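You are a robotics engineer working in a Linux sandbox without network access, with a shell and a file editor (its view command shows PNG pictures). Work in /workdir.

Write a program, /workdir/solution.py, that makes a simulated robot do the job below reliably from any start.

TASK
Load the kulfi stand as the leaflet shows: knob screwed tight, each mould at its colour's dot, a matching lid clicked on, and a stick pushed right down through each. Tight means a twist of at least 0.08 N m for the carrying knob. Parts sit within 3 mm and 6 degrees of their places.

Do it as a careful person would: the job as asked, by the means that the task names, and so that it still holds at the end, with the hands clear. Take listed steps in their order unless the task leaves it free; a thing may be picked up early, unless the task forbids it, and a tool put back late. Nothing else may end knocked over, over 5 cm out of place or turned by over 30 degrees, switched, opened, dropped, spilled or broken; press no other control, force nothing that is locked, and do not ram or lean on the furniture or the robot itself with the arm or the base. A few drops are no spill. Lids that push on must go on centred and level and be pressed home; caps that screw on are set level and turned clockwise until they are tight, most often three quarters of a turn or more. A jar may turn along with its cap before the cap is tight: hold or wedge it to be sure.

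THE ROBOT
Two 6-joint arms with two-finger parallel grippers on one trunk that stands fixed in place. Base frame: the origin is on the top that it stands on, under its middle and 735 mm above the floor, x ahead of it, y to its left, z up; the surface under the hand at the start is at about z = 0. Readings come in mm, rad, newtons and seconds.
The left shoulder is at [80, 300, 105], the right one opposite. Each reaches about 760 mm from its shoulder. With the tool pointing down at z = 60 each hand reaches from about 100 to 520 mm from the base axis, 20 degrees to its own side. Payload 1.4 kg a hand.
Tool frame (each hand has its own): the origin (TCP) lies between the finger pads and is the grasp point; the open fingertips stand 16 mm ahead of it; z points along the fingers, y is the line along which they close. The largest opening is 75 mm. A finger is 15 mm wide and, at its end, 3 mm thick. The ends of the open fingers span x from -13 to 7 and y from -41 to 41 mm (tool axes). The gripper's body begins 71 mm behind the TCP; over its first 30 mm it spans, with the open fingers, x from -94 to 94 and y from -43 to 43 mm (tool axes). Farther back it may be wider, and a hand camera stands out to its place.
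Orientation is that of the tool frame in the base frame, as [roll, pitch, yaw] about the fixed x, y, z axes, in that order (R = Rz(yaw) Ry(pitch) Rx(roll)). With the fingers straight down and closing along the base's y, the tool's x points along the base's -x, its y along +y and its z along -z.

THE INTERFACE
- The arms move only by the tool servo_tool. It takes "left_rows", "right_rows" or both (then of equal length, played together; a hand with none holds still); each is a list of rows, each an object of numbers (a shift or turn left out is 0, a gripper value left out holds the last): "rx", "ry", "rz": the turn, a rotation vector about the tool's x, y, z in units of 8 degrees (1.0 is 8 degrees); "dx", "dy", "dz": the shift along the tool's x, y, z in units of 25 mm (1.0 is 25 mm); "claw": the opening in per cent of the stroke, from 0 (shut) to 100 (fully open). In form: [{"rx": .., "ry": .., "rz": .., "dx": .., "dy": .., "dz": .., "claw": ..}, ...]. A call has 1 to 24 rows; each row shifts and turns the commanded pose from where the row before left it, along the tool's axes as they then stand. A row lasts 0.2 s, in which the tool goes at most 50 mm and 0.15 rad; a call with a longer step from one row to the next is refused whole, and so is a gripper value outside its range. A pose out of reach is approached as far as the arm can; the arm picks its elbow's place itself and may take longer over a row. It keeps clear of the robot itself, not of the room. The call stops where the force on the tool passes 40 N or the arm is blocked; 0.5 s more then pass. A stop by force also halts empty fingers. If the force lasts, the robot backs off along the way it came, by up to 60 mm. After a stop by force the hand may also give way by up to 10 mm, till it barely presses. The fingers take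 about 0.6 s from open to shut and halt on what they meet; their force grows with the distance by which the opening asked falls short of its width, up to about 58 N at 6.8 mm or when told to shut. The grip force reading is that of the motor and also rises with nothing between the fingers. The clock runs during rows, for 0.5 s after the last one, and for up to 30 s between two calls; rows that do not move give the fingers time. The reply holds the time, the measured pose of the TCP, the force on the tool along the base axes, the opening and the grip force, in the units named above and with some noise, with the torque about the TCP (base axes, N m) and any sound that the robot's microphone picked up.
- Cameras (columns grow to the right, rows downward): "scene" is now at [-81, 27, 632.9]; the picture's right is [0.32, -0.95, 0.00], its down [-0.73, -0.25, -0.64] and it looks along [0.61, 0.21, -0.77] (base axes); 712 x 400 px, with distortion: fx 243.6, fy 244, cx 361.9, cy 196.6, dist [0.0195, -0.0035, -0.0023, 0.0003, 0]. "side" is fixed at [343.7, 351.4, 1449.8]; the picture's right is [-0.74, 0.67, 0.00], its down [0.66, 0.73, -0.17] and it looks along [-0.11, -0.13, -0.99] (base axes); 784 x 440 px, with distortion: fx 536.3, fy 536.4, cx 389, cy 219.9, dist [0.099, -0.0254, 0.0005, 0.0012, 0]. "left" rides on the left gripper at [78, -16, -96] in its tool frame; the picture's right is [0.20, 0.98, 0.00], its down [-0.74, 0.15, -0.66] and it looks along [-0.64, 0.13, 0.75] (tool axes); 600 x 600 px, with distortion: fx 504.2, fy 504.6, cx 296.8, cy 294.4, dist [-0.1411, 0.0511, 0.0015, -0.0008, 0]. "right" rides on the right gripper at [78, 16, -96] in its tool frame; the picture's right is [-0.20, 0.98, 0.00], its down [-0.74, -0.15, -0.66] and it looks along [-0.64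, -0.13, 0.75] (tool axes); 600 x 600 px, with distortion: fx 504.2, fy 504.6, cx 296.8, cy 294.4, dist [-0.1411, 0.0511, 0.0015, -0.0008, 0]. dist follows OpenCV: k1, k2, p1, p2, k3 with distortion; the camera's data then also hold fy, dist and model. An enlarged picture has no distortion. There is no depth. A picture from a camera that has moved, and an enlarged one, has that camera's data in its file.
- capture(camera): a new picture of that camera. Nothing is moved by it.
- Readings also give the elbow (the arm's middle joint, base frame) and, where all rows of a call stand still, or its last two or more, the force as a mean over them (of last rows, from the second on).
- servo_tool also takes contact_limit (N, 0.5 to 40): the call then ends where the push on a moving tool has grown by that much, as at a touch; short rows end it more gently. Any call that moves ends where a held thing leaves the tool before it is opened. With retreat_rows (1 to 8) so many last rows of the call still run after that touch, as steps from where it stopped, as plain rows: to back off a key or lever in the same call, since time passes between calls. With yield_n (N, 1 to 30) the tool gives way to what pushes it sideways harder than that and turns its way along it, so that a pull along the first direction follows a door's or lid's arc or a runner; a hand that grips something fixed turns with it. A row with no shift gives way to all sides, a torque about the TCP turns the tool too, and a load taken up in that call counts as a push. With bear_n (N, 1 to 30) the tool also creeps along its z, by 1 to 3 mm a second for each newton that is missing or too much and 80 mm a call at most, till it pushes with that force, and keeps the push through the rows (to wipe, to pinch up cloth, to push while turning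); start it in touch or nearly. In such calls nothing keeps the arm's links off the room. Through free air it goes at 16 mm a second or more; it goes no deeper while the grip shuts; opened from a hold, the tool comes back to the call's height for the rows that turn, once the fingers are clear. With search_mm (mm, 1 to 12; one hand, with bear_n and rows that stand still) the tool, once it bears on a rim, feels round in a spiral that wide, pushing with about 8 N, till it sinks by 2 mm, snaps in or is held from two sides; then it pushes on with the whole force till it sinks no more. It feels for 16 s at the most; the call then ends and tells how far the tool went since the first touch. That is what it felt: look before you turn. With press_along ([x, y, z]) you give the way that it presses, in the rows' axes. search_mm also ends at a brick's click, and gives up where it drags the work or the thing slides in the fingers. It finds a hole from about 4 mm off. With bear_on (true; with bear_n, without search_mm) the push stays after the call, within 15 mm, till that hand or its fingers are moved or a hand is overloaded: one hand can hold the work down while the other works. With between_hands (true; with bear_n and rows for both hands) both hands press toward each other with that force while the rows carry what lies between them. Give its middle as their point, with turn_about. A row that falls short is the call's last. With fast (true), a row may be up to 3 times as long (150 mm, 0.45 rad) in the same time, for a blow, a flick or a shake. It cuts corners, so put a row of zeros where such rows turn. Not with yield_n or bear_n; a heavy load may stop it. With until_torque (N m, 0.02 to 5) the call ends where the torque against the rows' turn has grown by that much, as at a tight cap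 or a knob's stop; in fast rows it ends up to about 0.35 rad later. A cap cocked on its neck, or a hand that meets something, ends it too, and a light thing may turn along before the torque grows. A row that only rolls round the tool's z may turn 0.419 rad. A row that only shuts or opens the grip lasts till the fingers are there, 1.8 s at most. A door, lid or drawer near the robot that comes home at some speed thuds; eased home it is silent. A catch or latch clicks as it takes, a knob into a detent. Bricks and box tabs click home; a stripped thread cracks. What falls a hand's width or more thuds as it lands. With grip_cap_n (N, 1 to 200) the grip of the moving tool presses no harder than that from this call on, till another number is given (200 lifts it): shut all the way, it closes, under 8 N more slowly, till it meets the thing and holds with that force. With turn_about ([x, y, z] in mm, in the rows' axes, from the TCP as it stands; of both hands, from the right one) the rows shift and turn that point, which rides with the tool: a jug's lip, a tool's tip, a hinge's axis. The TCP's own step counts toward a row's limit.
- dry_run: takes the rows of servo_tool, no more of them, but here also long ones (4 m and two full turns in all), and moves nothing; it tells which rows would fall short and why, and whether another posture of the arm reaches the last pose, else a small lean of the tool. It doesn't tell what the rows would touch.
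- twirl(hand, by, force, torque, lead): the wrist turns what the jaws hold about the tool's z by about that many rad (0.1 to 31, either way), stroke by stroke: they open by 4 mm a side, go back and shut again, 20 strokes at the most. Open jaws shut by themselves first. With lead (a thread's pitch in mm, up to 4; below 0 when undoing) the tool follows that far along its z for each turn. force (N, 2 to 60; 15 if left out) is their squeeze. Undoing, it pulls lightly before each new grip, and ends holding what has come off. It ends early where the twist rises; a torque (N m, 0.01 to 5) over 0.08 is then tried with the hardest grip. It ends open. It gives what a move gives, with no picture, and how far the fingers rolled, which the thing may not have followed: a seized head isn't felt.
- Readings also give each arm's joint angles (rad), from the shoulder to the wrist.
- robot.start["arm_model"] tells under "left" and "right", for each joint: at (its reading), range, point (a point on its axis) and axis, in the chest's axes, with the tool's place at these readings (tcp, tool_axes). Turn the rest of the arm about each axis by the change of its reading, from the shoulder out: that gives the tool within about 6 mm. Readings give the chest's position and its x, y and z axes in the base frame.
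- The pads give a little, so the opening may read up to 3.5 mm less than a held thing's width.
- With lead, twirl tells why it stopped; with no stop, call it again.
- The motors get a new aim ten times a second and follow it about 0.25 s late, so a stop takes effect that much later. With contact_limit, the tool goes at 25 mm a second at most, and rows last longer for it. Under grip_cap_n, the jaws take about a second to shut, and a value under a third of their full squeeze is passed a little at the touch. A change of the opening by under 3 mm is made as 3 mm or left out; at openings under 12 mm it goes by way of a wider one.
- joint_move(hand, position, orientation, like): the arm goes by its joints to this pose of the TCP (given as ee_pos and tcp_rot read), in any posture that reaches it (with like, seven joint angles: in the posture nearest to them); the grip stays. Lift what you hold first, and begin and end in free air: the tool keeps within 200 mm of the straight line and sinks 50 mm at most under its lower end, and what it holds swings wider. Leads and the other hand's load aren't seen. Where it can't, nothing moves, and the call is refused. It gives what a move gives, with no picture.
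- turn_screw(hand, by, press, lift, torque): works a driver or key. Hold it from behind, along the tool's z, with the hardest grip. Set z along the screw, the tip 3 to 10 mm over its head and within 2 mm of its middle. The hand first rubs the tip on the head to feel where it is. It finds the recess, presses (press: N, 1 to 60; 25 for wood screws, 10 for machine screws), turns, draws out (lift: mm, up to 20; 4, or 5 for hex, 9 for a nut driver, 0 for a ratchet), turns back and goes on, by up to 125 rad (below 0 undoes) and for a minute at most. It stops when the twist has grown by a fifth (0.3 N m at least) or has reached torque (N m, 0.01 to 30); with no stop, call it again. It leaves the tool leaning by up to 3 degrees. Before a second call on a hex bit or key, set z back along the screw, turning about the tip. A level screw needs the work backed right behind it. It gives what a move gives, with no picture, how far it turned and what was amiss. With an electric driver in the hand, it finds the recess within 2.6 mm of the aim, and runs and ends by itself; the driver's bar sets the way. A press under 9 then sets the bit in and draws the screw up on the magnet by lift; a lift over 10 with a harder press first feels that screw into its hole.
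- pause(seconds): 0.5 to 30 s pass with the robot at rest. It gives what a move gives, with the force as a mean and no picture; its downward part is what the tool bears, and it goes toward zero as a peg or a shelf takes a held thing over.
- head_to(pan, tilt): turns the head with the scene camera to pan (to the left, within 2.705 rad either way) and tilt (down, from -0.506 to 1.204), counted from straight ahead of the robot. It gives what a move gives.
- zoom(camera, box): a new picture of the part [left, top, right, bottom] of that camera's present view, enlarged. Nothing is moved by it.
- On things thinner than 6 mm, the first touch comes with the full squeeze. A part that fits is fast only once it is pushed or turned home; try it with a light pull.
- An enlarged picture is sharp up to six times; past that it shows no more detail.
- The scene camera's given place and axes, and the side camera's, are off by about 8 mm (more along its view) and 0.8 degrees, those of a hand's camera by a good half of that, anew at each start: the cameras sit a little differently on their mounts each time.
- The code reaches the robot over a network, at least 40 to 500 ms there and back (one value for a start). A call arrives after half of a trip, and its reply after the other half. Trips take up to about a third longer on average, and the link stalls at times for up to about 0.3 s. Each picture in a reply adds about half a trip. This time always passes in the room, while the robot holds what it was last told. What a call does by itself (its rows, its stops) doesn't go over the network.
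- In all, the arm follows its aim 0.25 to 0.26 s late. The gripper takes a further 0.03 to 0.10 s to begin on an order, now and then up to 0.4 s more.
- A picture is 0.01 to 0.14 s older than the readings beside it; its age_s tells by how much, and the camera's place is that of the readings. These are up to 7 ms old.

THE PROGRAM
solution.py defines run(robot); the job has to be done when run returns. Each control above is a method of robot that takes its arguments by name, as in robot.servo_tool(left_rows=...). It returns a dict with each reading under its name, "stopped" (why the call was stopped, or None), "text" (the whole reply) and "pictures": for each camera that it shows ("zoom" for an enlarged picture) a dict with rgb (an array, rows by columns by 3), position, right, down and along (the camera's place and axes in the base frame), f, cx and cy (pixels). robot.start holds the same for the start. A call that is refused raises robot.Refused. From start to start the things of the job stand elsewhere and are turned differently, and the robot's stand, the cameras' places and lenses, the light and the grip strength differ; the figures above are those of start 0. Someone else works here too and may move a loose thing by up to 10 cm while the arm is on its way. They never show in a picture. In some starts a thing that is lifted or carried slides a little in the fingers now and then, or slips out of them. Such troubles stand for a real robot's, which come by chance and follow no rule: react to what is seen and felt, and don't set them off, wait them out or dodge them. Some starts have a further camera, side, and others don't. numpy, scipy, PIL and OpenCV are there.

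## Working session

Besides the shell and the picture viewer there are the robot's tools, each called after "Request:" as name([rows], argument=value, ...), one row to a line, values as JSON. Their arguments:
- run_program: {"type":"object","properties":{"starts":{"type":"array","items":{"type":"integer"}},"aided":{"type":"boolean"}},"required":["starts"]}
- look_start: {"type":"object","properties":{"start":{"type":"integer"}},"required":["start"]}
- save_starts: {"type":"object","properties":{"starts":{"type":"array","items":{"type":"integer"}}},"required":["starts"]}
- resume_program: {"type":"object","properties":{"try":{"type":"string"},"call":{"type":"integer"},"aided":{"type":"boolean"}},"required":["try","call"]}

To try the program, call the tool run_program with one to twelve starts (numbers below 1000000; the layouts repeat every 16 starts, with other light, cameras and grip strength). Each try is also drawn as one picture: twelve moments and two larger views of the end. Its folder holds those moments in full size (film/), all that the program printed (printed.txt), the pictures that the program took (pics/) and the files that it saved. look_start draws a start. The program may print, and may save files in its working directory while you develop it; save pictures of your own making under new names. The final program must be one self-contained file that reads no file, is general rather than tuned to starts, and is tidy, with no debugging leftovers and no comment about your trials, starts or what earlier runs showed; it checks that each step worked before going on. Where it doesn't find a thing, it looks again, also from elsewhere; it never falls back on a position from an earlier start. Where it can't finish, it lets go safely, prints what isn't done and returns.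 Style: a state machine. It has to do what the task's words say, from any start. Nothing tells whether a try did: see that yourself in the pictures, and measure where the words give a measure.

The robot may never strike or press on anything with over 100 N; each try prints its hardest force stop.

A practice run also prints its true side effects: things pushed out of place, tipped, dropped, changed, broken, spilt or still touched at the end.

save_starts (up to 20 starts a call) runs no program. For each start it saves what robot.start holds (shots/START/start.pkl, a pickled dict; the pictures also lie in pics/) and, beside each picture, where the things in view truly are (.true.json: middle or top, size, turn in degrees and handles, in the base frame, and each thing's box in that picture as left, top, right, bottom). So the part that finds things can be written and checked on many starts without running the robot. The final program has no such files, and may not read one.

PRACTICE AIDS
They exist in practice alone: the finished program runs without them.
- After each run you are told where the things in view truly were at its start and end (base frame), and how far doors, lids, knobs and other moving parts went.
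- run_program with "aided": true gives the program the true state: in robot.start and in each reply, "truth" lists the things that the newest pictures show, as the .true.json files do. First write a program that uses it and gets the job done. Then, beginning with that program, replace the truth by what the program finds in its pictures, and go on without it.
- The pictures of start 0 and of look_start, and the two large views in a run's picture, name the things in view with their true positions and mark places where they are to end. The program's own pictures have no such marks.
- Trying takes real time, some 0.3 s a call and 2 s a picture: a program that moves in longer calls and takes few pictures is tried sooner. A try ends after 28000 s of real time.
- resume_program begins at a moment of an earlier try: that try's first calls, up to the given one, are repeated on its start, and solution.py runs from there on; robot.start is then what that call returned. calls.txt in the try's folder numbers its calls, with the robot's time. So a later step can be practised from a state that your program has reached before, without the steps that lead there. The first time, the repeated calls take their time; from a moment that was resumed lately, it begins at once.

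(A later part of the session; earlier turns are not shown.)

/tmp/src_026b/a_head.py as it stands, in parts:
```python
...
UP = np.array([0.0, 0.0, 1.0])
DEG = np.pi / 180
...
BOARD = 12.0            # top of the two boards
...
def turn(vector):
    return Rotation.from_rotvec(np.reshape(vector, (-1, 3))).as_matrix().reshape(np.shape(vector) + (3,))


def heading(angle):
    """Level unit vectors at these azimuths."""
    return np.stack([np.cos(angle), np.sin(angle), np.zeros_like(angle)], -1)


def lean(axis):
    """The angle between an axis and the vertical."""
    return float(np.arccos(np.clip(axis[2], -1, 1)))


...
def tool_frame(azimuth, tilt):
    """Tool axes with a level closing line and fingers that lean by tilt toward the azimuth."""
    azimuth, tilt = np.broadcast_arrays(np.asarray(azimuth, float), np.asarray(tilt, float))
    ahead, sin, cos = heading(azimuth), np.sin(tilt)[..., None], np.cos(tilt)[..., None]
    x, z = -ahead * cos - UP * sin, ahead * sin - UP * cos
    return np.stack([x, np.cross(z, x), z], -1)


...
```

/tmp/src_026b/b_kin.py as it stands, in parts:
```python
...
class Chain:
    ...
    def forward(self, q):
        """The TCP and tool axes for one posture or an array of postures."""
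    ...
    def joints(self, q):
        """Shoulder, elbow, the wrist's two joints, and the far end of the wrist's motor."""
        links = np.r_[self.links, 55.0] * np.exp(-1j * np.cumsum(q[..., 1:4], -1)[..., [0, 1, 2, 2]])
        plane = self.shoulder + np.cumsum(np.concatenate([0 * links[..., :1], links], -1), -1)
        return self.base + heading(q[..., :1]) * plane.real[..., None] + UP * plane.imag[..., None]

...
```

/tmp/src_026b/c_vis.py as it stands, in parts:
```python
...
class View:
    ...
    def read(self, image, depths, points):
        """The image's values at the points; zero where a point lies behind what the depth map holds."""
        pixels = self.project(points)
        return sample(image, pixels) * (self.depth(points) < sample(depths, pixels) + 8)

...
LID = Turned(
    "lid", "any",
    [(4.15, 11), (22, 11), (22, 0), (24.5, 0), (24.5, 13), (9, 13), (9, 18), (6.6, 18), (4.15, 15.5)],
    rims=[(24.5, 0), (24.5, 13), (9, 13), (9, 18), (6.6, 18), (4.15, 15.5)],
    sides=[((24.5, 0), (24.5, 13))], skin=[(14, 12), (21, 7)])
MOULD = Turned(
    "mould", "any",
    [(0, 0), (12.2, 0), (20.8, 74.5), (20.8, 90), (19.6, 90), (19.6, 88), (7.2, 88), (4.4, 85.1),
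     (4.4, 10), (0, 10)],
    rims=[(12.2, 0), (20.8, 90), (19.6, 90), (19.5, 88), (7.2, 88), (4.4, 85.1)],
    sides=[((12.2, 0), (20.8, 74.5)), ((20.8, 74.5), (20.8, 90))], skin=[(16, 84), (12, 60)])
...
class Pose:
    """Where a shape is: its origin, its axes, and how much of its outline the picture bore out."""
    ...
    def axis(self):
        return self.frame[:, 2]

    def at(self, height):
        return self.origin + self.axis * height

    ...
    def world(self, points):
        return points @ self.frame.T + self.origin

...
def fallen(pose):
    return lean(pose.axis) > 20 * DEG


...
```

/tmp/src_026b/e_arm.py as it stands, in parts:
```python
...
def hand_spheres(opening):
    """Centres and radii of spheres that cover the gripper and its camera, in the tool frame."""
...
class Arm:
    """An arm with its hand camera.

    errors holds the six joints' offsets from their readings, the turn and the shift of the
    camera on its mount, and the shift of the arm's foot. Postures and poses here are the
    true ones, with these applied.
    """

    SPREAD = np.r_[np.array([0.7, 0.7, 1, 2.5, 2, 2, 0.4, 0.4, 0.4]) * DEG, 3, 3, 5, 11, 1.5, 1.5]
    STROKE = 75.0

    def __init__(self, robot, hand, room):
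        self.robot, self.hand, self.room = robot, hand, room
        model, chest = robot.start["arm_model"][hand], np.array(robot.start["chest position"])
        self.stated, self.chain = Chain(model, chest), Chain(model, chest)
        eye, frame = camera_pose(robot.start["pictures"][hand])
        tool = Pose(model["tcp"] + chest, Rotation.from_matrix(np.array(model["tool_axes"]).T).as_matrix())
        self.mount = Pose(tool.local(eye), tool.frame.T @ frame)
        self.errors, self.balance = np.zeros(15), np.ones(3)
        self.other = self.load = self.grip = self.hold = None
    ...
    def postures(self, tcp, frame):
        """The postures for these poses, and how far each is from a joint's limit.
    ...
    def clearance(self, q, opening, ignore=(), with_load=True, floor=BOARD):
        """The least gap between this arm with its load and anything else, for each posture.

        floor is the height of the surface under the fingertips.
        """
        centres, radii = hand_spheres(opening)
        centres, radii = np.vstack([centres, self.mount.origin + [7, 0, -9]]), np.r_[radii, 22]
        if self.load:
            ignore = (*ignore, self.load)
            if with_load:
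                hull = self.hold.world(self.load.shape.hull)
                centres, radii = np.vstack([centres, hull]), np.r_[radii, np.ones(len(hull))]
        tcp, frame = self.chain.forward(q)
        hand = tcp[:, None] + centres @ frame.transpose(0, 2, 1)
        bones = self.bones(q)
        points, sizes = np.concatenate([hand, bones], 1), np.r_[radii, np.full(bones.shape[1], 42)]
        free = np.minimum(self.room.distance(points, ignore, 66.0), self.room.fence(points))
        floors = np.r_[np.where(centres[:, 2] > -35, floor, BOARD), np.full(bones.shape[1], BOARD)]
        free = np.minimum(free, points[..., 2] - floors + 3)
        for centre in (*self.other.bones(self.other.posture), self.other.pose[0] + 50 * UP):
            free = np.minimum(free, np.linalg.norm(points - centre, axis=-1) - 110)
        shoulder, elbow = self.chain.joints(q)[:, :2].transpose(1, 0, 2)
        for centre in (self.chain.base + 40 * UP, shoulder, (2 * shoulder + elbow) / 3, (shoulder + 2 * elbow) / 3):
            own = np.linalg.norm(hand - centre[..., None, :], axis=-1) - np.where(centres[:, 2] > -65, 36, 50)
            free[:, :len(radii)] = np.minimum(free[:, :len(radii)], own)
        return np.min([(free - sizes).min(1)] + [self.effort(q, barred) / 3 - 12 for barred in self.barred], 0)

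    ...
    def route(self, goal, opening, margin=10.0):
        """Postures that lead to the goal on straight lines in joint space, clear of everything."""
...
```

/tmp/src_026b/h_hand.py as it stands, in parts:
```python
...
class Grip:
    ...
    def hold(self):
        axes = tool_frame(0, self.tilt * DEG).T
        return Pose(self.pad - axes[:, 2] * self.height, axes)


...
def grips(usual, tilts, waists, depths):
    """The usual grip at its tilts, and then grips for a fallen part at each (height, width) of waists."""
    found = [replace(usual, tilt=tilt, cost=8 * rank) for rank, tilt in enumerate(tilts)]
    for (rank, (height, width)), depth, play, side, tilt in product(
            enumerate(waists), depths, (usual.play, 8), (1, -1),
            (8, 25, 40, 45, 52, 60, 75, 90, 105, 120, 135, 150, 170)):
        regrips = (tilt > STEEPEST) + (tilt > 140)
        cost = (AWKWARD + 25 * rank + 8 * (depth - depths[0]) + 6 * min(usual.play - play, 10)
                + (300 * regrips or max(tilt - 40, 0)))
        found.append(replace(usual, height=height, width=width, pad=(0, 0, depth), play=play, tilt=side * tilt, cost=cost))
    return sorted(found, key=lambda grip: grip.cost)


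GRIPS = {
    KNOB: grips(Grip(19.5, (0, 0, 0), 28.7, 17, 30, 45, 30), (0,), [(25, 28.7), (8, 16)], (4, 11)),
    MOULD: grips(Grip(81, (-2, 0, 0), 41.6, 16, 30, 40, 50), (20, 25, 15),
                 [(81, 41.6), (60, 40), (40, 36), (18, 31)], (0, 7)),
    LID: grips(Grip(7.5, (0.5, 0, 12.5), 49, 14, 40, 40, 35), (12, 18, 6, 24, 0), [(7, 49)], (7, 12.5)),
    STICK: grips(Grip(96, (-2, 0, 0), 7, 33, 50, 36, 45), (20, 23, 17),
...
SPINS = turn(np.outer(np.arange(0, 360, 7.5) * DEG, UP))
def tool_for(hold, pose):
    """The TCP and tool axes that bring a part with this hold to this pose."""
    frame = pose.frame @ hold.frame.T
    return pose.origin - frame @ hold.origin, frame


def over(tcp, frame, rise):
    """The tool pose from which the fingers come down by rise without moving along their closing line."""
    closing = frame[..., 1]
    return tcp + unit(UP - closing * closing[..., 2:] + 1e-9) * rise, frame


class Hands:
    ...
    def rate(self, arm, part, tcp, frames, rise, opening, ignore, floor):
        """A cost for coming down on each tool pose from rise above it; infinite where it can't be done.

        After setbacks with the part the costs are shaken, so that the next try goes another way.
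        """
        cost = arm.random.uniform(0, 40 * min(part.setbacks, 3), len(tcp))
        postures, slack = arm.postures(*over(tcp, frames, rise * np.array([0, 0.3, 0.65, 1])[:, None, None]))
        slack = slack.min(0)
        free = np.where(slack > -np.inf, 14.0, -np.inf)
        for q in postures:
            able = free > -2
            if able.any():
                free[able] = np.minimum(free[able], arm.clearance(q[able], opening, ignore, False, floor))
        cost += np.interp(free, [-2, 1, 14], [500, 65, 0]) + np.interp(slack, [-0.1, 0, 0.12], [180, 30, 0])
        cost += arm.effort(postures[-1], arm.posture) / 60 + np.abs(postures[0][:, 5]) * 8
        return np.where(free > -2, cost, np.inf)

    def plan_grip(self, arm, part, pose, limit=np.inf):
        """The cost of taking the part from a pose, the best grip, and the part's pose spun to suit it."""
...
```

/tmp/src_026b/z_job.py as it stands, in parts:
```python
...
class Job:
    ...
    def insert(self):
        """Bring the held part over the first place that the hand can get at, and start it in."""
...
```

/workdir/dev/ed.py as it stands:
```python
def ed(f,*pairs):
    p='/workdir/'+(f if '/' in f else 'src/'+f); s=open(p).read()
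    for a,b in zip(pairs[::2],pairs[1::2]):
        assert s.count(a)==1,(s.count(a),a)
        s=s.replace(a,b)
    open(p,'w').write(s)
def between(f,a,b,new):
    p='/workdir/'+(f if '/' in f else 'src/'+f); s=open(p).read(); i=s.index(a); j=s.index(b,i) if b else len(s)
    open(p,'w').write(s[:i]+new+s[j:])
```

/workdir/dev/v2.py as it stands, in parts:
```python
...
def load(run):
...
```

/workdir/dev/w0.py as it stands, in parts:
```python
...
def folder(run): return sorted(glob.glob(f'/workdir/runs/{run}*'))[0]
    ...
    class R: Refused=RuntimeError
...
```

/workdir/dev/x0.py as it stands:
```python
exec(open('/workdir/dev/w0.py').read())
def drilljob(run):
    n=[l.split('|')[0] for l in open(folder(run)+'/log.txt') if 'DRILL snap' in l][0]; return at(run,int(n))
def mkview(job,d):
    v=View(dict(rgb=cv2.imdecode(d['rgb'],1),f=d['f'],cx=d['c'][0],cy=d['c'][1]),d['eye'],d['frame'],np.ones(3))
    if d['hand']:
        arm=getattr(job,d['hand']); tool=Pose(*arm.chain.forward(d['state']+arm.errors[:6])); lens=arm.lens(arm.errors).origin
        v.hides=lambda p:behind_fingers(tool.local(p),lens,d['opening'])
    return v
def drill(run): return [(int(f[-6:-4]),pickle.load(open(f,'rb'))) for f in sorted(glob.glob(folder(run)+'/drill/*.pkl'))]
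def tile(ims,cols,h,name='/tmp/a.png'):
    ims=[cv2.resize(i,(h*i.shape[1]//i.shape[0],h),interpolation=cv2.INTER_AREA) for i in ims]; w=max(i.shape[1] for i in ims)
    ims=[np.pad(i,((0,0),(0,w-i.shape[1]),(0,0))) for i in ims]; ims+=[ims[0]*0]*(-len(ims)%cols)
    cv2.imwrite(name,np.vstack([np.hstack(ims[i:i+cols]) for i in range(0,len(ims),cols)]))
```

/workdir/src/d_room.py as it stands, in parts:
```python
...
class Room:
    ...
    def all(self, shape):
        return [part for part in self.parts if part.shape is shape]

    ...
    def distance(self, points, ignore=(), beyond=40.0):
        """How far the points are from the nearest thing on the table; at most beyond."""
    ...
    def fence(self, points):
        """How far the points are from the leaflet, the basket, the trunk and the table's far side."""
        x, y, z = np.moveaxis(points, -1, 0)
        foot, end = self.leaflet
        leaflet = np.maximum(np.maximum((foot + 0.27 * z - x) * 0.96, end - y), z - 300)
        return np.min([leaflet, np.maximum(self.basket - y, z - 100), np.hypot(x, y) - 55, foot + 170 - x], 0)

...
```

View /tmp/a.png

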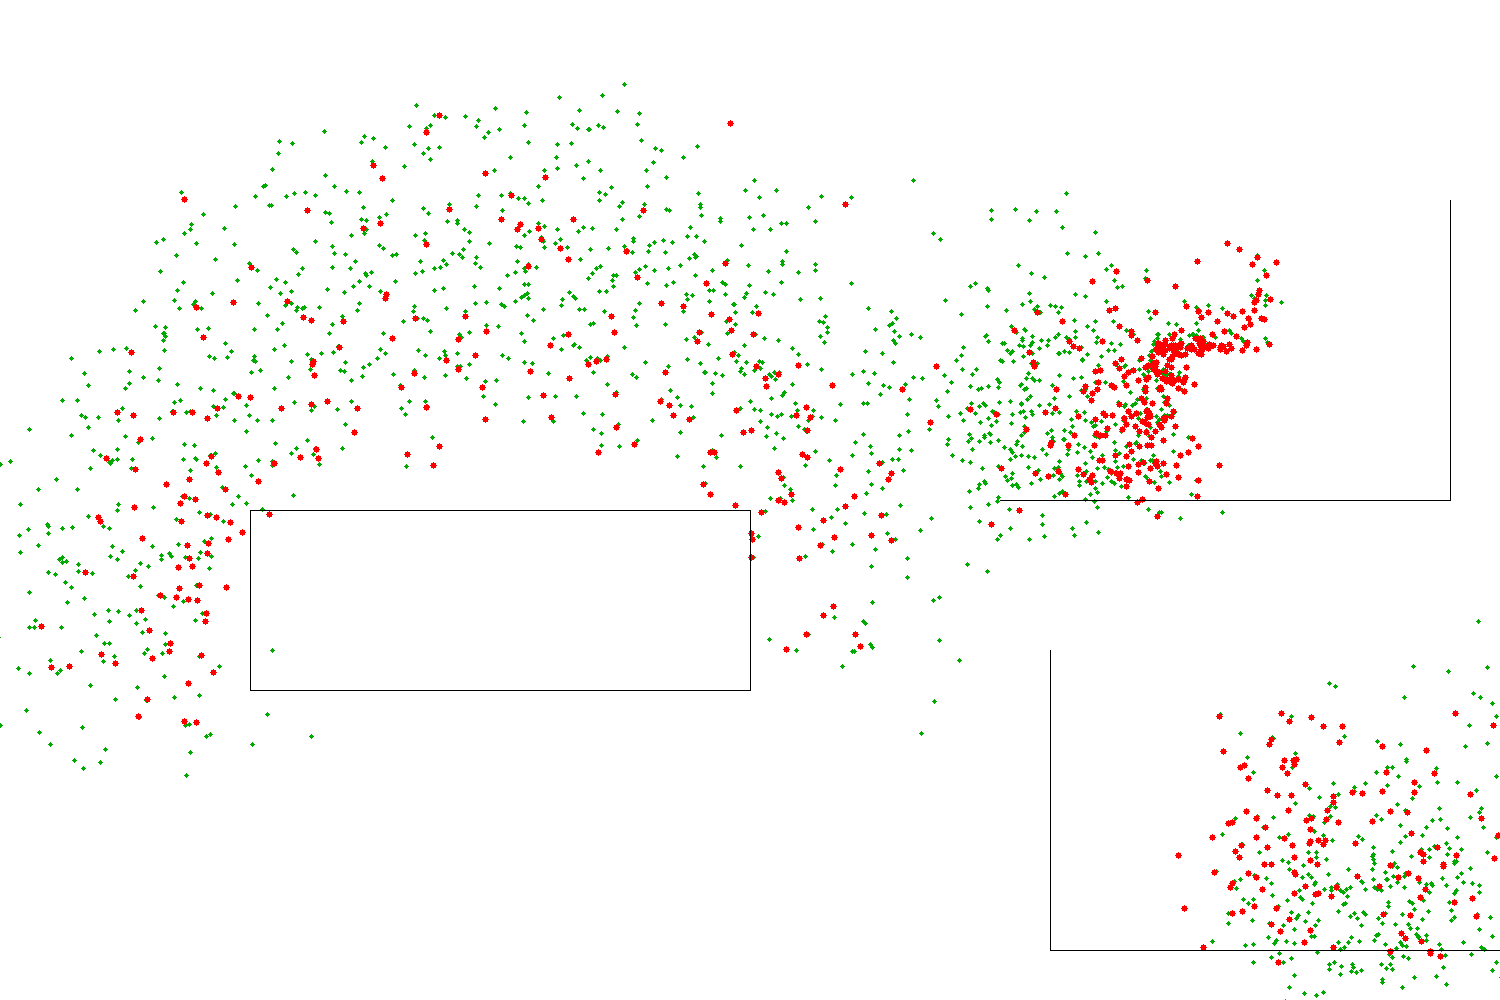

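```bash
cd /workdir && cat > dev/z4.py <<'EOF'
exec(open('/workdir/dev/x0.py').read())
job=at('026_start32',211); arm=job.left; c=arm.stated
B,F=pickle.load(open('/tmp/bf.pkl','rb'))
def pts(L):
    P=[];R=[];Q=[]
    for b in L:
        ce,r=hand_spheres(b[0]); ce=np.vstack([ce,arm.mount.origin+[7,0,-9]]); r=np.r_[r,22]
        P.append(b[1]+ce@b[2].T); R.append(r); Q.append(b[3])
    return np.array(P),np.array(R),np.array(Q),ce
PB,RB,QB,ce=pts(B); PF,RF,QF,_=pts(F)
def box(P,R,x):
    d=np.abs(P-[x[3],0,0])-x[:3]
    return np.linalg.norm(d.clip(0),axis=-1)+d.max(-1).clip(None,0)-R
def own(P,R,Q,x):
    j=c.joints(Q)-c.base; s,e=j[:,0],j[:,1]
    return np.min([np.linalg.norm(P-k[:,None],axis=-1)-R for k in (s*0+40*UP,s,(2*s+e)/3,(s+2*e)/3)],0)-np.where(ce[:,2]>-65,36,50)
x0=np.array([36,100,46,0,15.])
r=least_squares(lambda x:box(PB,RB,x).min(1)-x[4],x0,loss='cauchy',f_scale=2); x=r.x; print(x)
db=box(PB,RB,x); df=box(PF,RF,x)
print('boundary',np.percentile(db.min(1)-x[4],[1,5,25,50,75,90,95,99])); print('free',np.percentile(df.min(1)-x[4],[0,1,5,25,50]))
far=db.min(1)-x[4]>5; print(far.sum(),'own at those',np.percentile(own(PB,RB,QB,x).min(1)[far],[0,10,50,90,100]),'own at free',np.percentile(own(PF,RF,QF,x).min(1),[0,1,5,10,50]))
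k=db.argmin(1)
for lo,hi in ((8,20),(-25,8),(-70,-25),(-95,-70),(-200,-95)):
    m=(ce[k,2]>lo)&(ce[k,2]<=hi); print(lo,hi,m.sum(),m.sum() and np.percentile((db.min(1)-x[4])[m],[5,25,50,75,95]))
ko=own(PB,RB,QB,x).argmin(1)
for i in np.flatnonzero(far)[:25]: print('%.1f'%(db.min(1)[i]-x[4]),ce[k[i]],PB[i,k[i]],'own %.1f'%own(PB,RB,QB,x).min(1)[i],ce[ko[i]],PB[i,ko[i]],QB[i]/DEG)
EOF
python3 dev/z4.py
```

```text
[ 669.65  237.86  191.82 -470.44 -132.89]
boundary [-27.71 -18.18  -5.83   1.43  16.4   31.5   41.27  60.75]
free [-40.61 -27.59 -17.88  -5.18   3.3 ]
390 own at those [-37.25 -11.93   1.14  11.21  63.36] own at free [-35.8  -22.13 -12.95  -8.19   7.89]
8 20 295 [-16.39  -3.76   1.5   13.38  36.07]
-25 8 241 [-15.94  -4.19   2.99  16.04  35.63]
-70 -25 328 [-20.22  -7.4    0.11  15.26  42.17]
-95 -70 19 [-29.6   -9.81  18.4   35.13  72.37]
-200 -95 60 [-22.64  -9.98   5.9   35.01  59.18]
17.8 [  4.45 -39.09  14.5 ] [ 30.15 -66.45  78.35] own 8.9 [-13.33 -53.04 -39.  ] [ 13.72 -62.99 133.95] [-91.4  -30.42  46.98  -8.64  -3.6  -80.15]
35.4 [ -4.67 -39.09  14.5 ] [ 90.39 -97.94  95.94] own 14.0 [-73.  -62.7 -62. ] [ 13.31 -53.03 151.8 ] [ -89.93  -42.67   49.17  -12.38   13.51 -103.64]
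9.4 [ 4.45 39.09 14.5 ] [77.35 -2.   68.16] own 6.3 [  2.   61.5 -50. ] [ 61.55  12.62 133.01] [ 12.88 -29.51  47.63 -15.31  -1.09  48.99]
5.9 [  0.62 -45.94 -29.  ] [80.2  61.74 73.25] own 5.3 [-54.1 -62.7 -62. ] [ 67.83  11.95 114.86] [  20.05  -32.62   55.59  -20.94   -9.49 -104.76]
15.2 [  0.62 -45.94 -29.  ] [ 51.87 125.17  82.54] own 4.8 [  85.51  -15.31 -105.51] [-17.01  69.51 158.88] [ 76.51 -16.16  46.16 -30.05  -0.12 -21.29]
34.4 [-73.  -46.5 -62. ] [103.73 126.35 102.33] own 14.2 [-73.   62.7 -62. ] [ 59.54  43.07 126.4 ] [ 56.14 -23.33  51.74 -16.57 -23.9   96.27]
41.7 [  3.  -42.5 -20. ] [108.99 -25.95 105.66] own 7.8 [  85.51  -15.31 -105.51] [ 30.52  51.75 154.41] [-32.73 -58.14  56.38 -30.42  19.45 -25.35]
19.6 [ -5.6  -41.38 -11.  ] [ 89.76 -17.98  81.06] own 3.1 [-12.25 -61.5  -50.  ] [ 65.59 -10.43 117.53] [-10.63 -42.7   52.75 -17.7  -14.2  -89.53]
51.9 [  2.  -61.5 -50. ] [127.2   10.75  79.08] own 2.8 [  85.51  -15.31 -105.51] [ 68.15  36.43 165.84] [ -1.25  -7.53  45.66 -27.86  27.02 -11.18]
72.3 [  0.  35. -82.] [151.66  44.92 132.81] own 0.7 [  85.51  -15.31 -105.51] [ 67.14  -1.86 165.42] [  6.75 -13.95  43.93 -27.71  -8.26  -6.49]
35.1 [  4.45 -39.09  14.5 ] [ 60.46 -44.5   95.66] own 7.8 [  0.62 -45.94 -29.  ] [ 40.74 -37.39 134.57] [  0.66 -62.49  49.52 -10.16 -19.16 -49.9 ]
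36.1 [-12.88 -39.75   4.  ] [-48.82 139.31  97.28] own 12.2 [-84. -35. -82.] [ 28.95  76.8  147.3 ] [  67.63  -46.02   54.88  -22.57   21.08 -101.67]
14.8 [-18.1  -40.38  -3.  ] [  23.3  -119.21   76.62] own 5.1 [-67.2 -35.  -82. ] [-44.21 -73.17 121.07] [-133.89  -41.92   60.59  -22.23   31.26  -69.86]
6.8 [  2.6 -62.7 -62. ] [ 82.11 -75.85  31.93] own 6.2 [  85.51  -15.31 -105.51] [ 78.74 -56.78 132.47] [-64.49  21.99  48.69 -31.3   44.32  -5.89]
5.5 [ 4.12 39.75  4.  ] [  74.09 -107.83   66.7 ] own 12.5 [  0.  35. -82.] [ 54.45 -67.44 140.16] [-47.94 -56.24  58.87 -34.92  -6.15  33.69]
6.4 [ 4.45 39.09 14.5 ] [  8.7  112.98  59.59] own 35.6 [  85.51  -15.31 -105.51] [ 59.73  91.56 201.92] [100.38 -11.04  41.46 -19.   -12.74  21.35]
29.7 [  0.62  45.94 -29.  ] [104.42 105.85  91.48] own -11.1 [  85.51  -15.31 -105.51] [ 49.35  29.65 176.8 ] [ 26.49 -14.36  43.27 -22.75   0.82  -8.24]
66.0 [  2.6  62.7 -62. ] [141.32  88.91 126.76] own 0.7 [  85.51  -15.31 -105.51] [ 63.19  10.58 168.24] [ 10.11 -16.89  43.56 -27.49   0.67  -6.07]
6.7 [ -8.19 -39.38  10.  ] [ 57.47 113.58  66.72] own 9.2 [-73.  -62.7 -62. ] [ 54.38  38.59 132.26] [  37.57  -37.56   52.01  -18.98    2.93 -108.67]
56.0 [  85.51  -15.31 -105.51] [ 79.32  14.89 136.88] own 1.8 [  85.51  -15.31 -105.51] [ 79.32  14.89 136.88] [-28.59  -6.22  53.44 -40.98  50.47  -8.17]
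12.1 [ 4.45 39.09 14.5 ] [78.58  9.42 72.6 ] own 2.9 [-12.25  61.5  -50.  ] [ 53.42   8.51 138.24] [ 15.32 -41.32  49.4  -10.96  10.85  85.97]
8.0 [  4.45 -39.09  14.5 ] [  13.96 -114.59   54.63] own 53.9 [  85.51  -15.31 -105.51] [105.61 -96.95 166.8 ] [-75.09   3.14  35.59 -15.18 -10.01 -49.7 ]
18.4 [-4.67 39.09 14.5 ] [ 72.49 -30.45  78.9 ] own 7.6 [  1.15  53.04 -39.  ] [ 59.05 -24.82 132.55] [-10.49 -33.87  47.13 -12.62  -0.26  56.44]
15.7 [  0.62  45.94 -29.  ] [86.11  8.45 83.08] own -3.5 [  0.  35. -82.] [ 71.66   1.76 133.89] [ -6.13 -50.33  59.07 -27.5    4.88  35.67]
20.7 [-23.7  -41.38 -11.  ] [90.9  36.86 81.62] own 7.0 [-55.  -61.5 -50. ] [ 68.7    7.2  120.78] [ -3.3  -28.26  51.29 -15.91   5.27 -99.77]
```

```bash
cd /workdir && cat >> dev/z4.py <<'EOF'
print('-----')
for mode in ('actual','75'):
  if mode=='75':
    PB,RB,QB,ce=pts([(75,)+b[1:] for b in B]); PF,RF,QF,_=pts([(75,)+b[1:] for b in F])
  ob=own(PB,RB,QB,0).min(1); m=ob>18
  r=least_squares(lambda x:box(PB[m],RB[m],[*x[:4],0]).min(1)-x[4],np.array([36,100,46,0,15.]),loss='cauchy',f_scale=2,bounds=([0,50,0,-20,0],[80,130,70,20,40])); x=r.x; print(mode,m.sum(),x)
  db=box(PB[m],RB[m],x)-x[4]; df=box(PF,RF,x)-x[4]
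  print('boundary',np.percentile(db.min(1),[1,5,25,50,75,90,95,99])); print('free',np.percentile(df.min(1),[0,1,5,25,50]))
  k=db.argmin(1); op=np.array([b[0] for b in B])[m]
  for lo,hi in ((8,20),(-25,8),(-70,-25),(-95,-70),(-200,-95)):
    mm=(ce[k,2]>lo)&(ce[k,2]<=hi); print(lo,hi,mm.sum(),mm.sum() and np.percentile(db.min(1)[mm],[5,25,50,75,95]))
  for o in (40,50,63,75): mm=abs(op-o)<3; print('open',o,mm.sum(),np.percentile(db.min(1)[mm],[5,25,50,75,95]))
EOF
python3 dev/z4.py | sed -n '/-----/,$p'
```

```text
-----
actual 201 [ 5.63 72.24 37.63 -0.72 40.  ]
boundary [-11.2   -8.93  -2.87   0.01   3.29   6.02  22.85  55.49]
free [-27.22 -14.38  -7.11   1.95  16.32]
8 20 81 [-5.47 -1.07  1.44  4.36 34.94]
-25 8 28 [-2.1   0.54  2.68  3.98  5.7 ]
-70 -25 81 [-10.57  -6.2   -2.2    0.69   5.38]
-95 -70 3 [-8.8  -6.28 -3.12  3.6   8.98]
-200 -95 8 [-8.51 -5.16 11.4  24.79 42.44]
open 40 22 [-8.87 -3.33 -1.4   1.18 53.72]
open 50 54 [-7.66 -1.43  0.69  2.81 14.22]
open 63 53 [-8.61 -2.87  0.27  4.61 39.29]
open 75 72 [-9.78 -3.26 -0.    3.18  9.51]
75 167 [ 31.59 101.93  58.76   3.68   0.  ]
boundary [-16.88 -12.33  -4.19   0.04   5.21  10.1   35.06  55.58]
free [-19.8  -12.94  -8.04   2.22  17.84]
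8 20 52 [-5.61 -0.17  2.14  6.39 34.62]
-25 8 39 [-6.23 -2.48  1.76  6.46 15.22]
-70 -25 67 [-15.19  -8.55  -3.09   0.25  28.78]
-95 -70 3 [-3.35 -2.08 -0.49  5.43 10.18]
-200 -95 6 [-5.05 -3.86 -1.48 22.42 32.93]
open 40 15 [-11.58  -6.29  -4.11   8.7   46.22]
open 50 34 [-16.05 -10.97  -5.09   0.86  34.95]
open 63 46 [-9.23 -3.34 -0.09  3.24 51.34]
open 75 72 [-5.89 -2.01  1.48  6.84 10.11]
```

```bash
cd /workdir && cat > /tmp/t.py <<'EOF'
exec(open('/workdir/dev/x0.py').read())
def why(self,q,opening,ignore,floor):
    q=q[None]; centres, radii = hand_spheres(opening)
    centres, radii = np.vstack([centres, self.mount.origin + [7, 0, -9]]), np.r_[radii, 22]
    tcp, frame = self.chain.forward(q); hand = (tcp[:, None] + centres @ frame.transpose(0, 2, 1))[0]
    out={'room':self.room.distance(hand,ignore,66.0),'fence':self.room.fence(hand),'floor':hand[:,2]-np.where(centres[:, 2] > -35, floor, BOARD)+3}
    shoulder, elbow = self.chain.joints(q)[0, :2]
    for k,c in enumerate((self.chain.base + 40 * UP, shoulder, (2 * shoulder + elbow) / 3, (shoulder + 2 * elbow) / 3)):
        out['own%d'%k]=np.linalg.norm(hand-c,axis=-1)-np.where(centres[:, 2] > -65, 36, 50)
    return '; '.join('%s %.1f %s'%(k,(v-radii).min(),centres[(v-radii).argmin()].round()) for k,v in out.items() if (v-radii).min()<5)
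job=at('026_start40',829); room=job.room; arm=job.left
p=[p for p in room.parts if p.shape is LID and not p.done][0]
print(arm.chain.shoulder,arm.chain.links)
for grip in GRIPS[LID]:
    if grip.play!=14 or grip.tilt>0: continue
    pose=p.pose
    point, frames = pose.at(grip.height), pose.frame @ SPINS @ grip.hold.frame.T
    ok=(frames[:, 2, 2] < -0.5) & (np.abs(frames[:, 2, 1]) < 0.65)
    if not ok.any(): continue
    frames=frames[ok]; tcp = point - frames @ grip.pad
    q,slack=arm.postures(*over(tcp, frames, grip.hover * np.array([0, 0.3, 0.65, 1])[:, None, None])); slack=slack.min(0)
    able=slack>-np.inf
    if not able.any(): continue
    free=np.array([arm.clearance(x[able],63,[p],False,0.0) for x in q]); i=free.min(0).argmax()
    print(grip.tilt,grip.pad[2],free[:,i],'q',q[0][able][i]/DEG,why(arm,q[free[:,i].argmin()][able][i],63,[p],0.0))
EOF
python3 /tmp/t.py
cat >> dev/z4.py <<'EOF'
print('=====')
PB,RB,QB,ce=pts(B); PF,RF,QF,_=pts(F)
x=np.array([31,100,46,0,15.]); db=box(PB,RB,x).min(1)-15; m=db>10
def parts(P,R,Q):
    j=c.joints(Q)-c.base; s,e=j[:,0],j[:,1]
    return np.array([np.linalg.norm(P-k[:,None],axis=-1)-R for k in (s*0+40*UP,s,(5*s+e)/6,(2*s+e)/3,(s+e)/2,(s+2*e)/3)])
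ob,of=parts(PB[m],RB[m],QB[m]),parts(PF,RF,QF)
G=[(ce[:,2]>-25),(ce[:,2]<=-25)&(ce[:,2]>-65),(ce[:,2]<=-65)&(ce[:,2]>-95),(ce[:,2]<=-95)&(ce[:,0]<-30),(ce[:,2]<=-95)&(ce[:,0]>-30)&(ce[:,0]<70),ce[:,0]>70]
print(m.sum(),'least distance of FREE samples (pct 0, 0.5, 2), rows = hand group, cols = body point')
for g,name in zip(G,'tip finger body motor stalk cam'.split()): print(name,[np.percentile(o[:,g].min(1),[0,0.5,2]).round().tolist() for o in of])
df=box(PF,RF,x)
for g,name in zip(G,'tip finger body motor stalk cam'.split()): print(name,'box',np.percentile(df[:,g].min(1),[0,0.5,2,5,10]).round())
print('boundary box',np.percentile(db,[1,5,10,25,50,75]))
EOF
python3 dev/z4.py | sed -n '/=====/,$p'
```

```text
(19.96244889662301+105.1j) [  0.01+264.08j 245.02 +60.02j   0.02 -74.04j]
0 12.5 [-21.12 -22.2  -21.75 -18.27] q [ 54.01 -52.7   67.56 -32.51 -17.39  16.02] own1 -22.2 [  0.  35. -82.]; own2 4.5 [  85.  -16. -105.]
-8 7 [-15.81 -13.61 -15.54 -15.26] q [ 59.24 -39.23  66.16 -34.79 -21.23  15.44] floor -0.5 [ 4. 33. 14.]; own1 -15.8 [  40.    0. -117.]
-25 7 [ -4.01  -5.   -10.87 -17.33] q [ 75.46 -12.21  62.02 -33.18 -30.38  11.77] own1 -13.5 [  0.  35. -82.]; own2 -17.3 [  85.  -16. -105.]
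-40 7 [-11.69 -12.72 -16.79 -17.63] q [ 24.53  -2.45  46.48 -27.57  -4.66  -4.97] own2 -17.6 [  85.  -16. -105.]
-45 7 [-12.85 -12.07 -14.86 -14.52] q [ 18.84   2.37  43.97 -25.61  -0.97  -5.32] room 1.0 [-18.  34.  -3.]; own2 -14.9 [  85.  -16. -105.]
-52 7 [-11.63 -10.03 -11.35  -9.8 ] q [ 13.11   9.34  40.63 -22.7    2.92  -4.94] room -11.6 [-42.  40. -39.]; own2 -6.8 [  85.  -16. -105.]
-60 7 [-10.15  -8.48  -9.18  -7.23] q [  2.4   17.18  37.96 -19.69  10.36  -3.27] room -10.2 [-55.  56. -50.]; own2 -5.9 [  85.  -16. -105.]
-8 12.5 [-14.42 -15.03 -15.43 -18.76] q [ 60.3  -39.67  65.1  -32.88 -21.37  14.32] own1 -12.0 [  0.  35. -82.]; own2 -18.8 [  85.  -16. -105.]
-25 12.5 [ -2.55  -5.62 -12.95 -19.6 ] q [ 76.54 -12.46  61.   -31.31 -30.07  10.58] own1 -11.6 [  0.  35. -82.]; own2 -19.6 [  85.  -16. -105.]
-40 12.5 [ -9.38 -13.53 -16.42 -16.06] q [ 29.97  -1.94  45.37 -25.99  -7.88  -4.51] own2 -16.4 [  85.  -16. -105.]
-45 12.5 [-11.46 -11.79 -13.28 -11.73] q [ 24.21   2.82  42.61 -24.    -4.33  -5.05] room 3.2 [-18.  34.  -3.]; own2 -13.3 [  85.  -16. -105.]
-52 12.5 [-10.71  -9.18  -9.42  -6.9 ] q [ 13.04   9.15  39.5  -21.37   2.89  -4.88] room -10.7 [-34.  40. -29.]; own2 -6.8 [  85.  -16. -105.]
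-60 12.5 [-9.15 -6.84 -6.59 -3.82] q [  2.17  17.08  36.8  -18.39  10.23  -3.09] room -9.2 [-55.  56. -50.]; own2 -5.1 [  85.  -16. -105.]
-75 7 [-20.27 -11.04  -9.11  -0.69] q [  2.54  32.33  30.42 -12.06  10.96  -0.54] room -12.4 [-55.  56. -50.]; floor -20.3 [-73. -57. -62.]
-75 12.5 [-16.84 -10.18  -8.25   5.24] q [  2.32  32.38  29.15 -10.82  10.79  -0.4 ] room -11.5 [-55.  56. -50.]; floor -16.8 [-73. -57. -62.]
=====
454 least distance of FREE samples (pct 0, 0.5, 2), rows = hand group, cols = body point
tip [[47.0, 68.0, 76.0], [44.0, 49.0, 52.0], [67.0, 74.0, 82.0], [99.0, 110.0, 117.0], [137.0, 147.0, 156.0], [175.0, 189.0, 197.0]]
finger [[38.0, 51.0, 60.0], [35.0, 37.0, 39.0], [41.0, 47.0, 52.0], [61.0, 70.0, 79.0], [95.0, 104.0, 114.0], [130.0, 143.0, 154.0]]
body [[55.0, 61.0, 74.0], [39.0, 41.0, 45.0], [54.0, 58.0, 64.0], [74.0, 81.0, 87.0], [104.0, 110.0, 119.0], [139.0, 147.0, 155.0]]
motor [[70.0, 85.0, 102.0], [44.0, 46.0, 56.0], [65.0, 70.0, 78.0], [92.0, 101.0, 106.0], [127.0, 129.0, 135.0], [155.0, 160.0, 164.0]]
stalk [[47.0, 77.0, 89.0], [32.0, 40.0, 45.0], [28.0, 39.0, 46.0], [36.0, 51.0, 58.0], [52.0, 74.0, 83.0], [85.0, 105.0, 114.0]]
cam [[39.0, 60.0, 71.0], [14.0, 26.0, 36.0], [8.0, 20.0, 31.0], [23.0, 30.0, 35.0], [33.0, 51.0, 59.0], [60.0, 81.0, 94.0]]
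tip box [-12.   0.   5.   9.  12.]
finger box [-11.  -3.   3.   8.  12.]
body box [ 1. 11. 22. 31. 40.]
motor box [-0. 28. 48. 62. 71.]
stalk box [13. 27. 39. 53. 70.]
cam box [-3.  5. 14. 38. 54.]
boundary box [-18.51 -12.66  -9.01  -3.46   8.05  31.72]
```

```bash
cd /workdir && python3 - <<'EOF'
import sys; sys.path.insert(0,'dev')
from ed import *
ed('e_arm.py','''        shoulder, elbow = self.chain.joints(q)[:, :2].transpose(1, 0, 2)
        for centre in (self.chain.base + 40 * UP, shoulder, (2 * shoulder + elbow) / 3, (shoulder + 2 * elbow) / 3):
            own = np.linalg.norm(hand - centre[..., None, :], axis=-1) - np.where(centres[:, 2] > -65, 36, 50)
            free[:, :len(radii)] = np.minimum(free[:, :len(radii)], own)
''','''        shoulder, elbow = self.chain.joints(q)[:, :2, None].transpose(1, 0, 2, 3)
        upper = elbow - shoulder
        share = (((hand - shoulder) * upper).sum(-1) / (upper * upper).sum(-1)).clip(0, 1)[..., None]
        own = np.linalg.norm([hand - shoulder - share * upper, (np.abs(hand - self.chain.base) - self.FOOT).clip(0)], axis=-1)
        free[:, :len(radii)] = np.minimum(free[:, :len(radii)], own.min(0) - 38)
''','''    STROKE = 75.0
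''','''    STROKE = 75.0
    FOOT = np.array([6.0, 72, 38])      # half sizes of the core of the arm's foot
''')
EOF
cat > dev/z5.py <<'EOF'
# how well do the grips of awkward parts fit, under other calibrations and with noise
exec(open('/workdir/dev/x0.py').read())
def first(run,state='choose'):
    return int([l.split('|')[0] for l in open(folder(run)+'/log.txt') if 'STATE '+state in l][0])
rng=np.random.default_rng(0)
runs=['026_start%d'%s for s in (32,33,35,37,38,40,41,42)]
errs=[at(r,first(r)).left.errors for r in runs]
for run in runs:
    job=at(run,first(run)); room=job.room; arm=job.left
    job.right.reading=job.right.postures(job.right.chain.base + heading(-35 * DEG) * 210 + UP * 205, tool_frame(-35 * DEG, 20 * DEG))[0]
    for p in list(room.parts):
        if lean(p.pose.axis)>15*DEG:
            out=[]
            keep=room.parts
            if p.shape is LID: room.parts=[o for o in keep if o.shape is not MOULD]
            for e in errs:
                arm.errors=np.r_[e[:12],arm.errors[12:]]
                pose=Pose(p.pose.origin+rng.normal(0,1.5,3)*[1,1,0.5],turn(rng.normal(0,1*DEG,3))@p.pose.frame)
                c,g,po=job.hands.plan_grip(arm,p,pose)
                if g:
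                    q=arm.postures(*tool_for(g.hold,po))[0]; out.append('%.0f(%d,%d,%d|%.0f)'%(c,g.height,g.tilt,g.play,arm.clearance(q[None],g.width+g.play,[p],False,0.0)[0]))
                else: out.append('---')
            room.parts=keep
            print(run[-2:],p,(p.pose.world(p.shape.middle)-arm.chain.base).round(),p.pose.axis.round(1),' '.join(out))
EOF
python3 dev/z5.py
```

```text
32 orange mould [ 66. 135.  18.] [-0.9  0.4  0.2] 375(81,-52,16|3) 380(81,-52,16|3) 381(81,-60,16|3) 367(81,60,16|3) 372(81,-52,16|4) 371(81,60,16|3) 394(81,-52,16|3) 370(81,60,16|5)
32 orange lid [120. -91.  19.] [-0.2 -0.3  0.9] 59(7,12,14|12) 53(7,12,14|12) 35(7,12,14|14) 54(7,12,14|13) 39(7,12,14|13) 54(7,12,14|12) 57(7,12,14|11) 61(7,12,14|11)
33 orange mould [ 78. 187.  19.] [-1.  -0.2  0.2] 295(81,-45,16|12) 300(81,-52,16|12) 303(81,-52,16|12) 295(81,-52,16|14) 289(81,-40,16|13) 301(81,-45,16|11) 298(81,-45,16|12) 299(81,-52,16|13)
33 green lid [251. -99.  18.] [ 0.  -0.5  0.9] 76(7,12,14|14) 76(7,12,14|15) 78(7,12,14|15) 76(7,12,14|17) 79(7,12,14|16) 82(7,12,14|14) 75(7,12,14|16) 81(7,12,14|15)
35 green lid [ 226. -155.   16.] [ 0.  -0.4  0.9] 83(7,12,14|13) 80(7,12,14|14) 77(7,12,14|14) 79(7,12,14|13) 81(7,12,14|13) 78(7,12,14|14) 79(7,12,14|14) 83(7,12,14|13)
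37 green lid [ 188. -158.   18.] [ 0.  -0.4  0.9] 77(7,12,14|15) 76(7,12,14|15) 75(7,12,14|16) 76(7,12,14|14) 78(7,12,14|14) 76(7,12,14|15) 78(7,12,14|14) 83(7,12,14|13)
38 orange lid [110. -98.  22.] [ 0.  -0.5  0.9] 76(7,12,14|17) 77(7,12,14|17) 75(7,12,14|19) 74(7,12,14|18) 76(7,12,14|17) 77(7,12,14|18) 74(7,12,14|18) 75(7,12,14|18)
40 orange lid [110. -41.  21.] [-0.4 -0.   0.9] 289(7,-52,14|12) 291(7,-45,14|11) 285(7,-40,14|11) 284(7,-40,14|12) 300(7,-52,14|11) 282(7,-40,14|12) 293(7,-45,14|11) 298(7,-52,14|11)
40 pink lid [108.  38.  19.] [-0.4 -0.1  0.9] 851(7,-60,14|-2) 684(7,-52,8|-1) 712(7,-52,14|-1) --- 762(7,-60,14|-1) --- 771(7,-52,8|-1) 759(7,-52,8|-1)
41 orange lid [100. -86.  20.] [-0.4 -0.   0.9] 140(7,0,14|9) 128(7,0,14|13) 129(7,0,14|9) 136(7,0,14|9) 145(7,0,14|6) 125(7,0,14|9) 135(7,0,14|10) 152(7,0,14|3)
41 orange mould [ 61. 133.  20.] [-0.9 -0.4  0.1] 382(60,-60,16|2) 389(60,-60,16|1) 377(60,-60,16|4) 415(60,-60,16|1) 369(60,-60,16|4) 377(60,-60,16|3) 366(60,-60,16|5) 370(60,-60,16|4)
42 orange mould [ 60. 176.  20.] [-1.  -0.1  0.1] 400(81,-40,8|1) 427(40,-45,16|1) 424(81,-60,8|4) 407(60,-52,16|1) 425(81,-60,8|4) 400(81,-45,8|1) 408(60,-52,16|1) 402(60,-52,16|1)
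```

```bash
cd /workdir && python3 - <<'EOF'
import sys; sys.path.insert(0,'dev')
from ed import *
ed('h_hand.py','able = free > -2','able = free > -5','np.interp(free, [-2, 1, 14], [500, 65, 0])','np.interp(free, [-5, 1, 14], [900, 65, 0])','np.where(free > -2, cost, np.inf)','np.where(free > -5, cost, np.inf)',
 '(8, 25, 40, 45, 52, 60, 75,','(8, 25, 35, 42, 48, 54, 60, 75,')
EOF
python3 dev/z5.py | grep -E "^(32 orange m|40|41|42)"; cat > dev/z6.py <<'EOF'
# routes between hover postures of awkward grips
exec(open('/workdir/dev/x0.py').read())
def first(run,state='choose'):
    return int([l.split('|')[0] for l in open(folder(run)+'/log.txt') if 'STATE '+state in l][0])
for run in ['026_start%d'%s for s in (32,42,40,41)]:
    job=at(run,first(run)); room=job.room; arm=job.left
    job.right.reading=job.right.postures(job.right.chain.base + heading(-35 * DEG) * 210 + UP * 205, tool_frame(-35 * DEG, 20 * DEG))[0]
    park=arm.postures(arm.chain.base + heading(35 * DEG) * 210 + UP * 205, tool_frame(35 * DEG, 20 * DEG))[0]
    p=[p for p in room.parts if lean(p.pose.axis)>15*DEG][-1] if '40' in run else [p for p in room.all(MOULD) if fallen(p.pose)][0]
    if p.shape is LID: room.parts=[o for o in room.parts if o.shape is not MOULD]
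    Q=[]
    for k in range(5):
        p.setbacks=k; c,g,po=job.hands.plan_grip(arm,p,p.pose)
        if g: Q.append((arm.postures(*over(*tool_for(g.hold,po),g.hover))[0],g.width+g.play)); arm.barred.append(arm.postures(*tool_for(g.hold,po))[0])
    arm.barred=[]; res=[]; t0=time.process_time()
    for a,_ in [(park,0)]+Q:
        for b,op in Q+[(park,60)]:
            if a is b: continue
            arm.reading=a-arm.errors[:6]
            try: res.append(len(arm.route(b,op)))
            except Trouble: res.append(0)
    print(run,p,[round(q[5]/DEG) for q,_ in Q],res,'cpu %.0f'%(time.process_time()-t0))
EOF
python3 dev/z6.py
```

```text
32 orange mould [ 66. 135.  18.] [-0.9  0.4  0.2] 372(81,-54,16|3) 378(81,-54,16|3) 381(81,-54,16|3) 367(81,60,16|3) 374(81,-54,16|4) 371(81,60,16|3) 396(81,-54,16|3) 368(81,-48,16|4)
40 orange lid [110. -41.  21.] [-0.4 -0.   0.9] 283(7,-48,14|13) 288(7,-48,14|12) 288(7,-42,14|11) 290(7,-42,14|11) 302(7,-48,14|10) 284(7,-42,14|12) 296(7,-48,14|11) 293(7,-48,14|11)
40 pink lid [108.  38.  19.] [-0.4 -0.1  0.9] 834(7,-60,14|-2) 758(7,-54,14|-1) 596(7,-54,8|-0) 1054(7,-54,8|-3) 748(7,-60,14|-1) 840(7,-54,14|-2) 878(7,-54,14|-2) 850(7,-54,14|-2)
41 orange lid [100. -86.  20.] [-0.4 -0.   0.9] 140(7,0,14|9) 128(7,0,14|13) 129(7,0,14|9) 136(7,0,14|9) 145(7,0,14|6) 125(7,0,14|9) 135(7,0,14|10) 152(7,0,14|3)
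41 orange mould [ 61. 133.  20.] [-0.9 -0.4  0.1] 382(60,-60,16|2) 389(60,-60,16|1) 377(60,-60,16|4) 415(60,-60,16|1) 369(60,-60,16|4) 377(60,-60,16|3) 366(60,-60,16|5) 370(60,-60,16|4)
42 orange mould [ 60. 176.  20.] [-1.  -0.1  0.1] 410(60,-54,16|1) 425(40,-42,16|1) 404(60,-48,16|1) 411(81,60,8|1) 425(81,-60,8|4) 405(60,-54,16|2) 408(60,-48,16|1) 413(40,-42,16|2)
026_start32 orange mould [-109, 54, -103, -111, 47] [1, 1, 1, 1, 1, 2, 1, 1, 3, 1, 3, 2, 2, 1, 1, 1, 3, 1, 2, 1, 1, 2, 1, 3, 1, 3, 1, 2, 2, 1] cpu 4
026_start42 orange mould [68, -87, -79, -69, -74] [2, 2, 2, 2, 1, 3, 3, 3, 3, 2, 3, 2, 3, 1, 2, 3, 2, 2, 1, 2, 3, 3, 2, 1, 2, 3, 2, 2, 1, 1] cpu 15
026_start40 pink lid [-3, -1, -3, 0] [1, 1, 1, 1, 2, 1, 2, 1, 2, 1, 1, 1, 1, 1, 2, 1, 2, 1, 2, 1] cpu 0
026_start41 orange mould [-51, -56, -65, -45, -64] [1, 1, 2, 1, 1, 1, 1, 1, 1, 1, 1, 1, 1, 1, 1, 1, 1, 1, 1, 1, 1, 1, 1, 1, 1, 1, 1, 1, 1, 1] cpu 0
```

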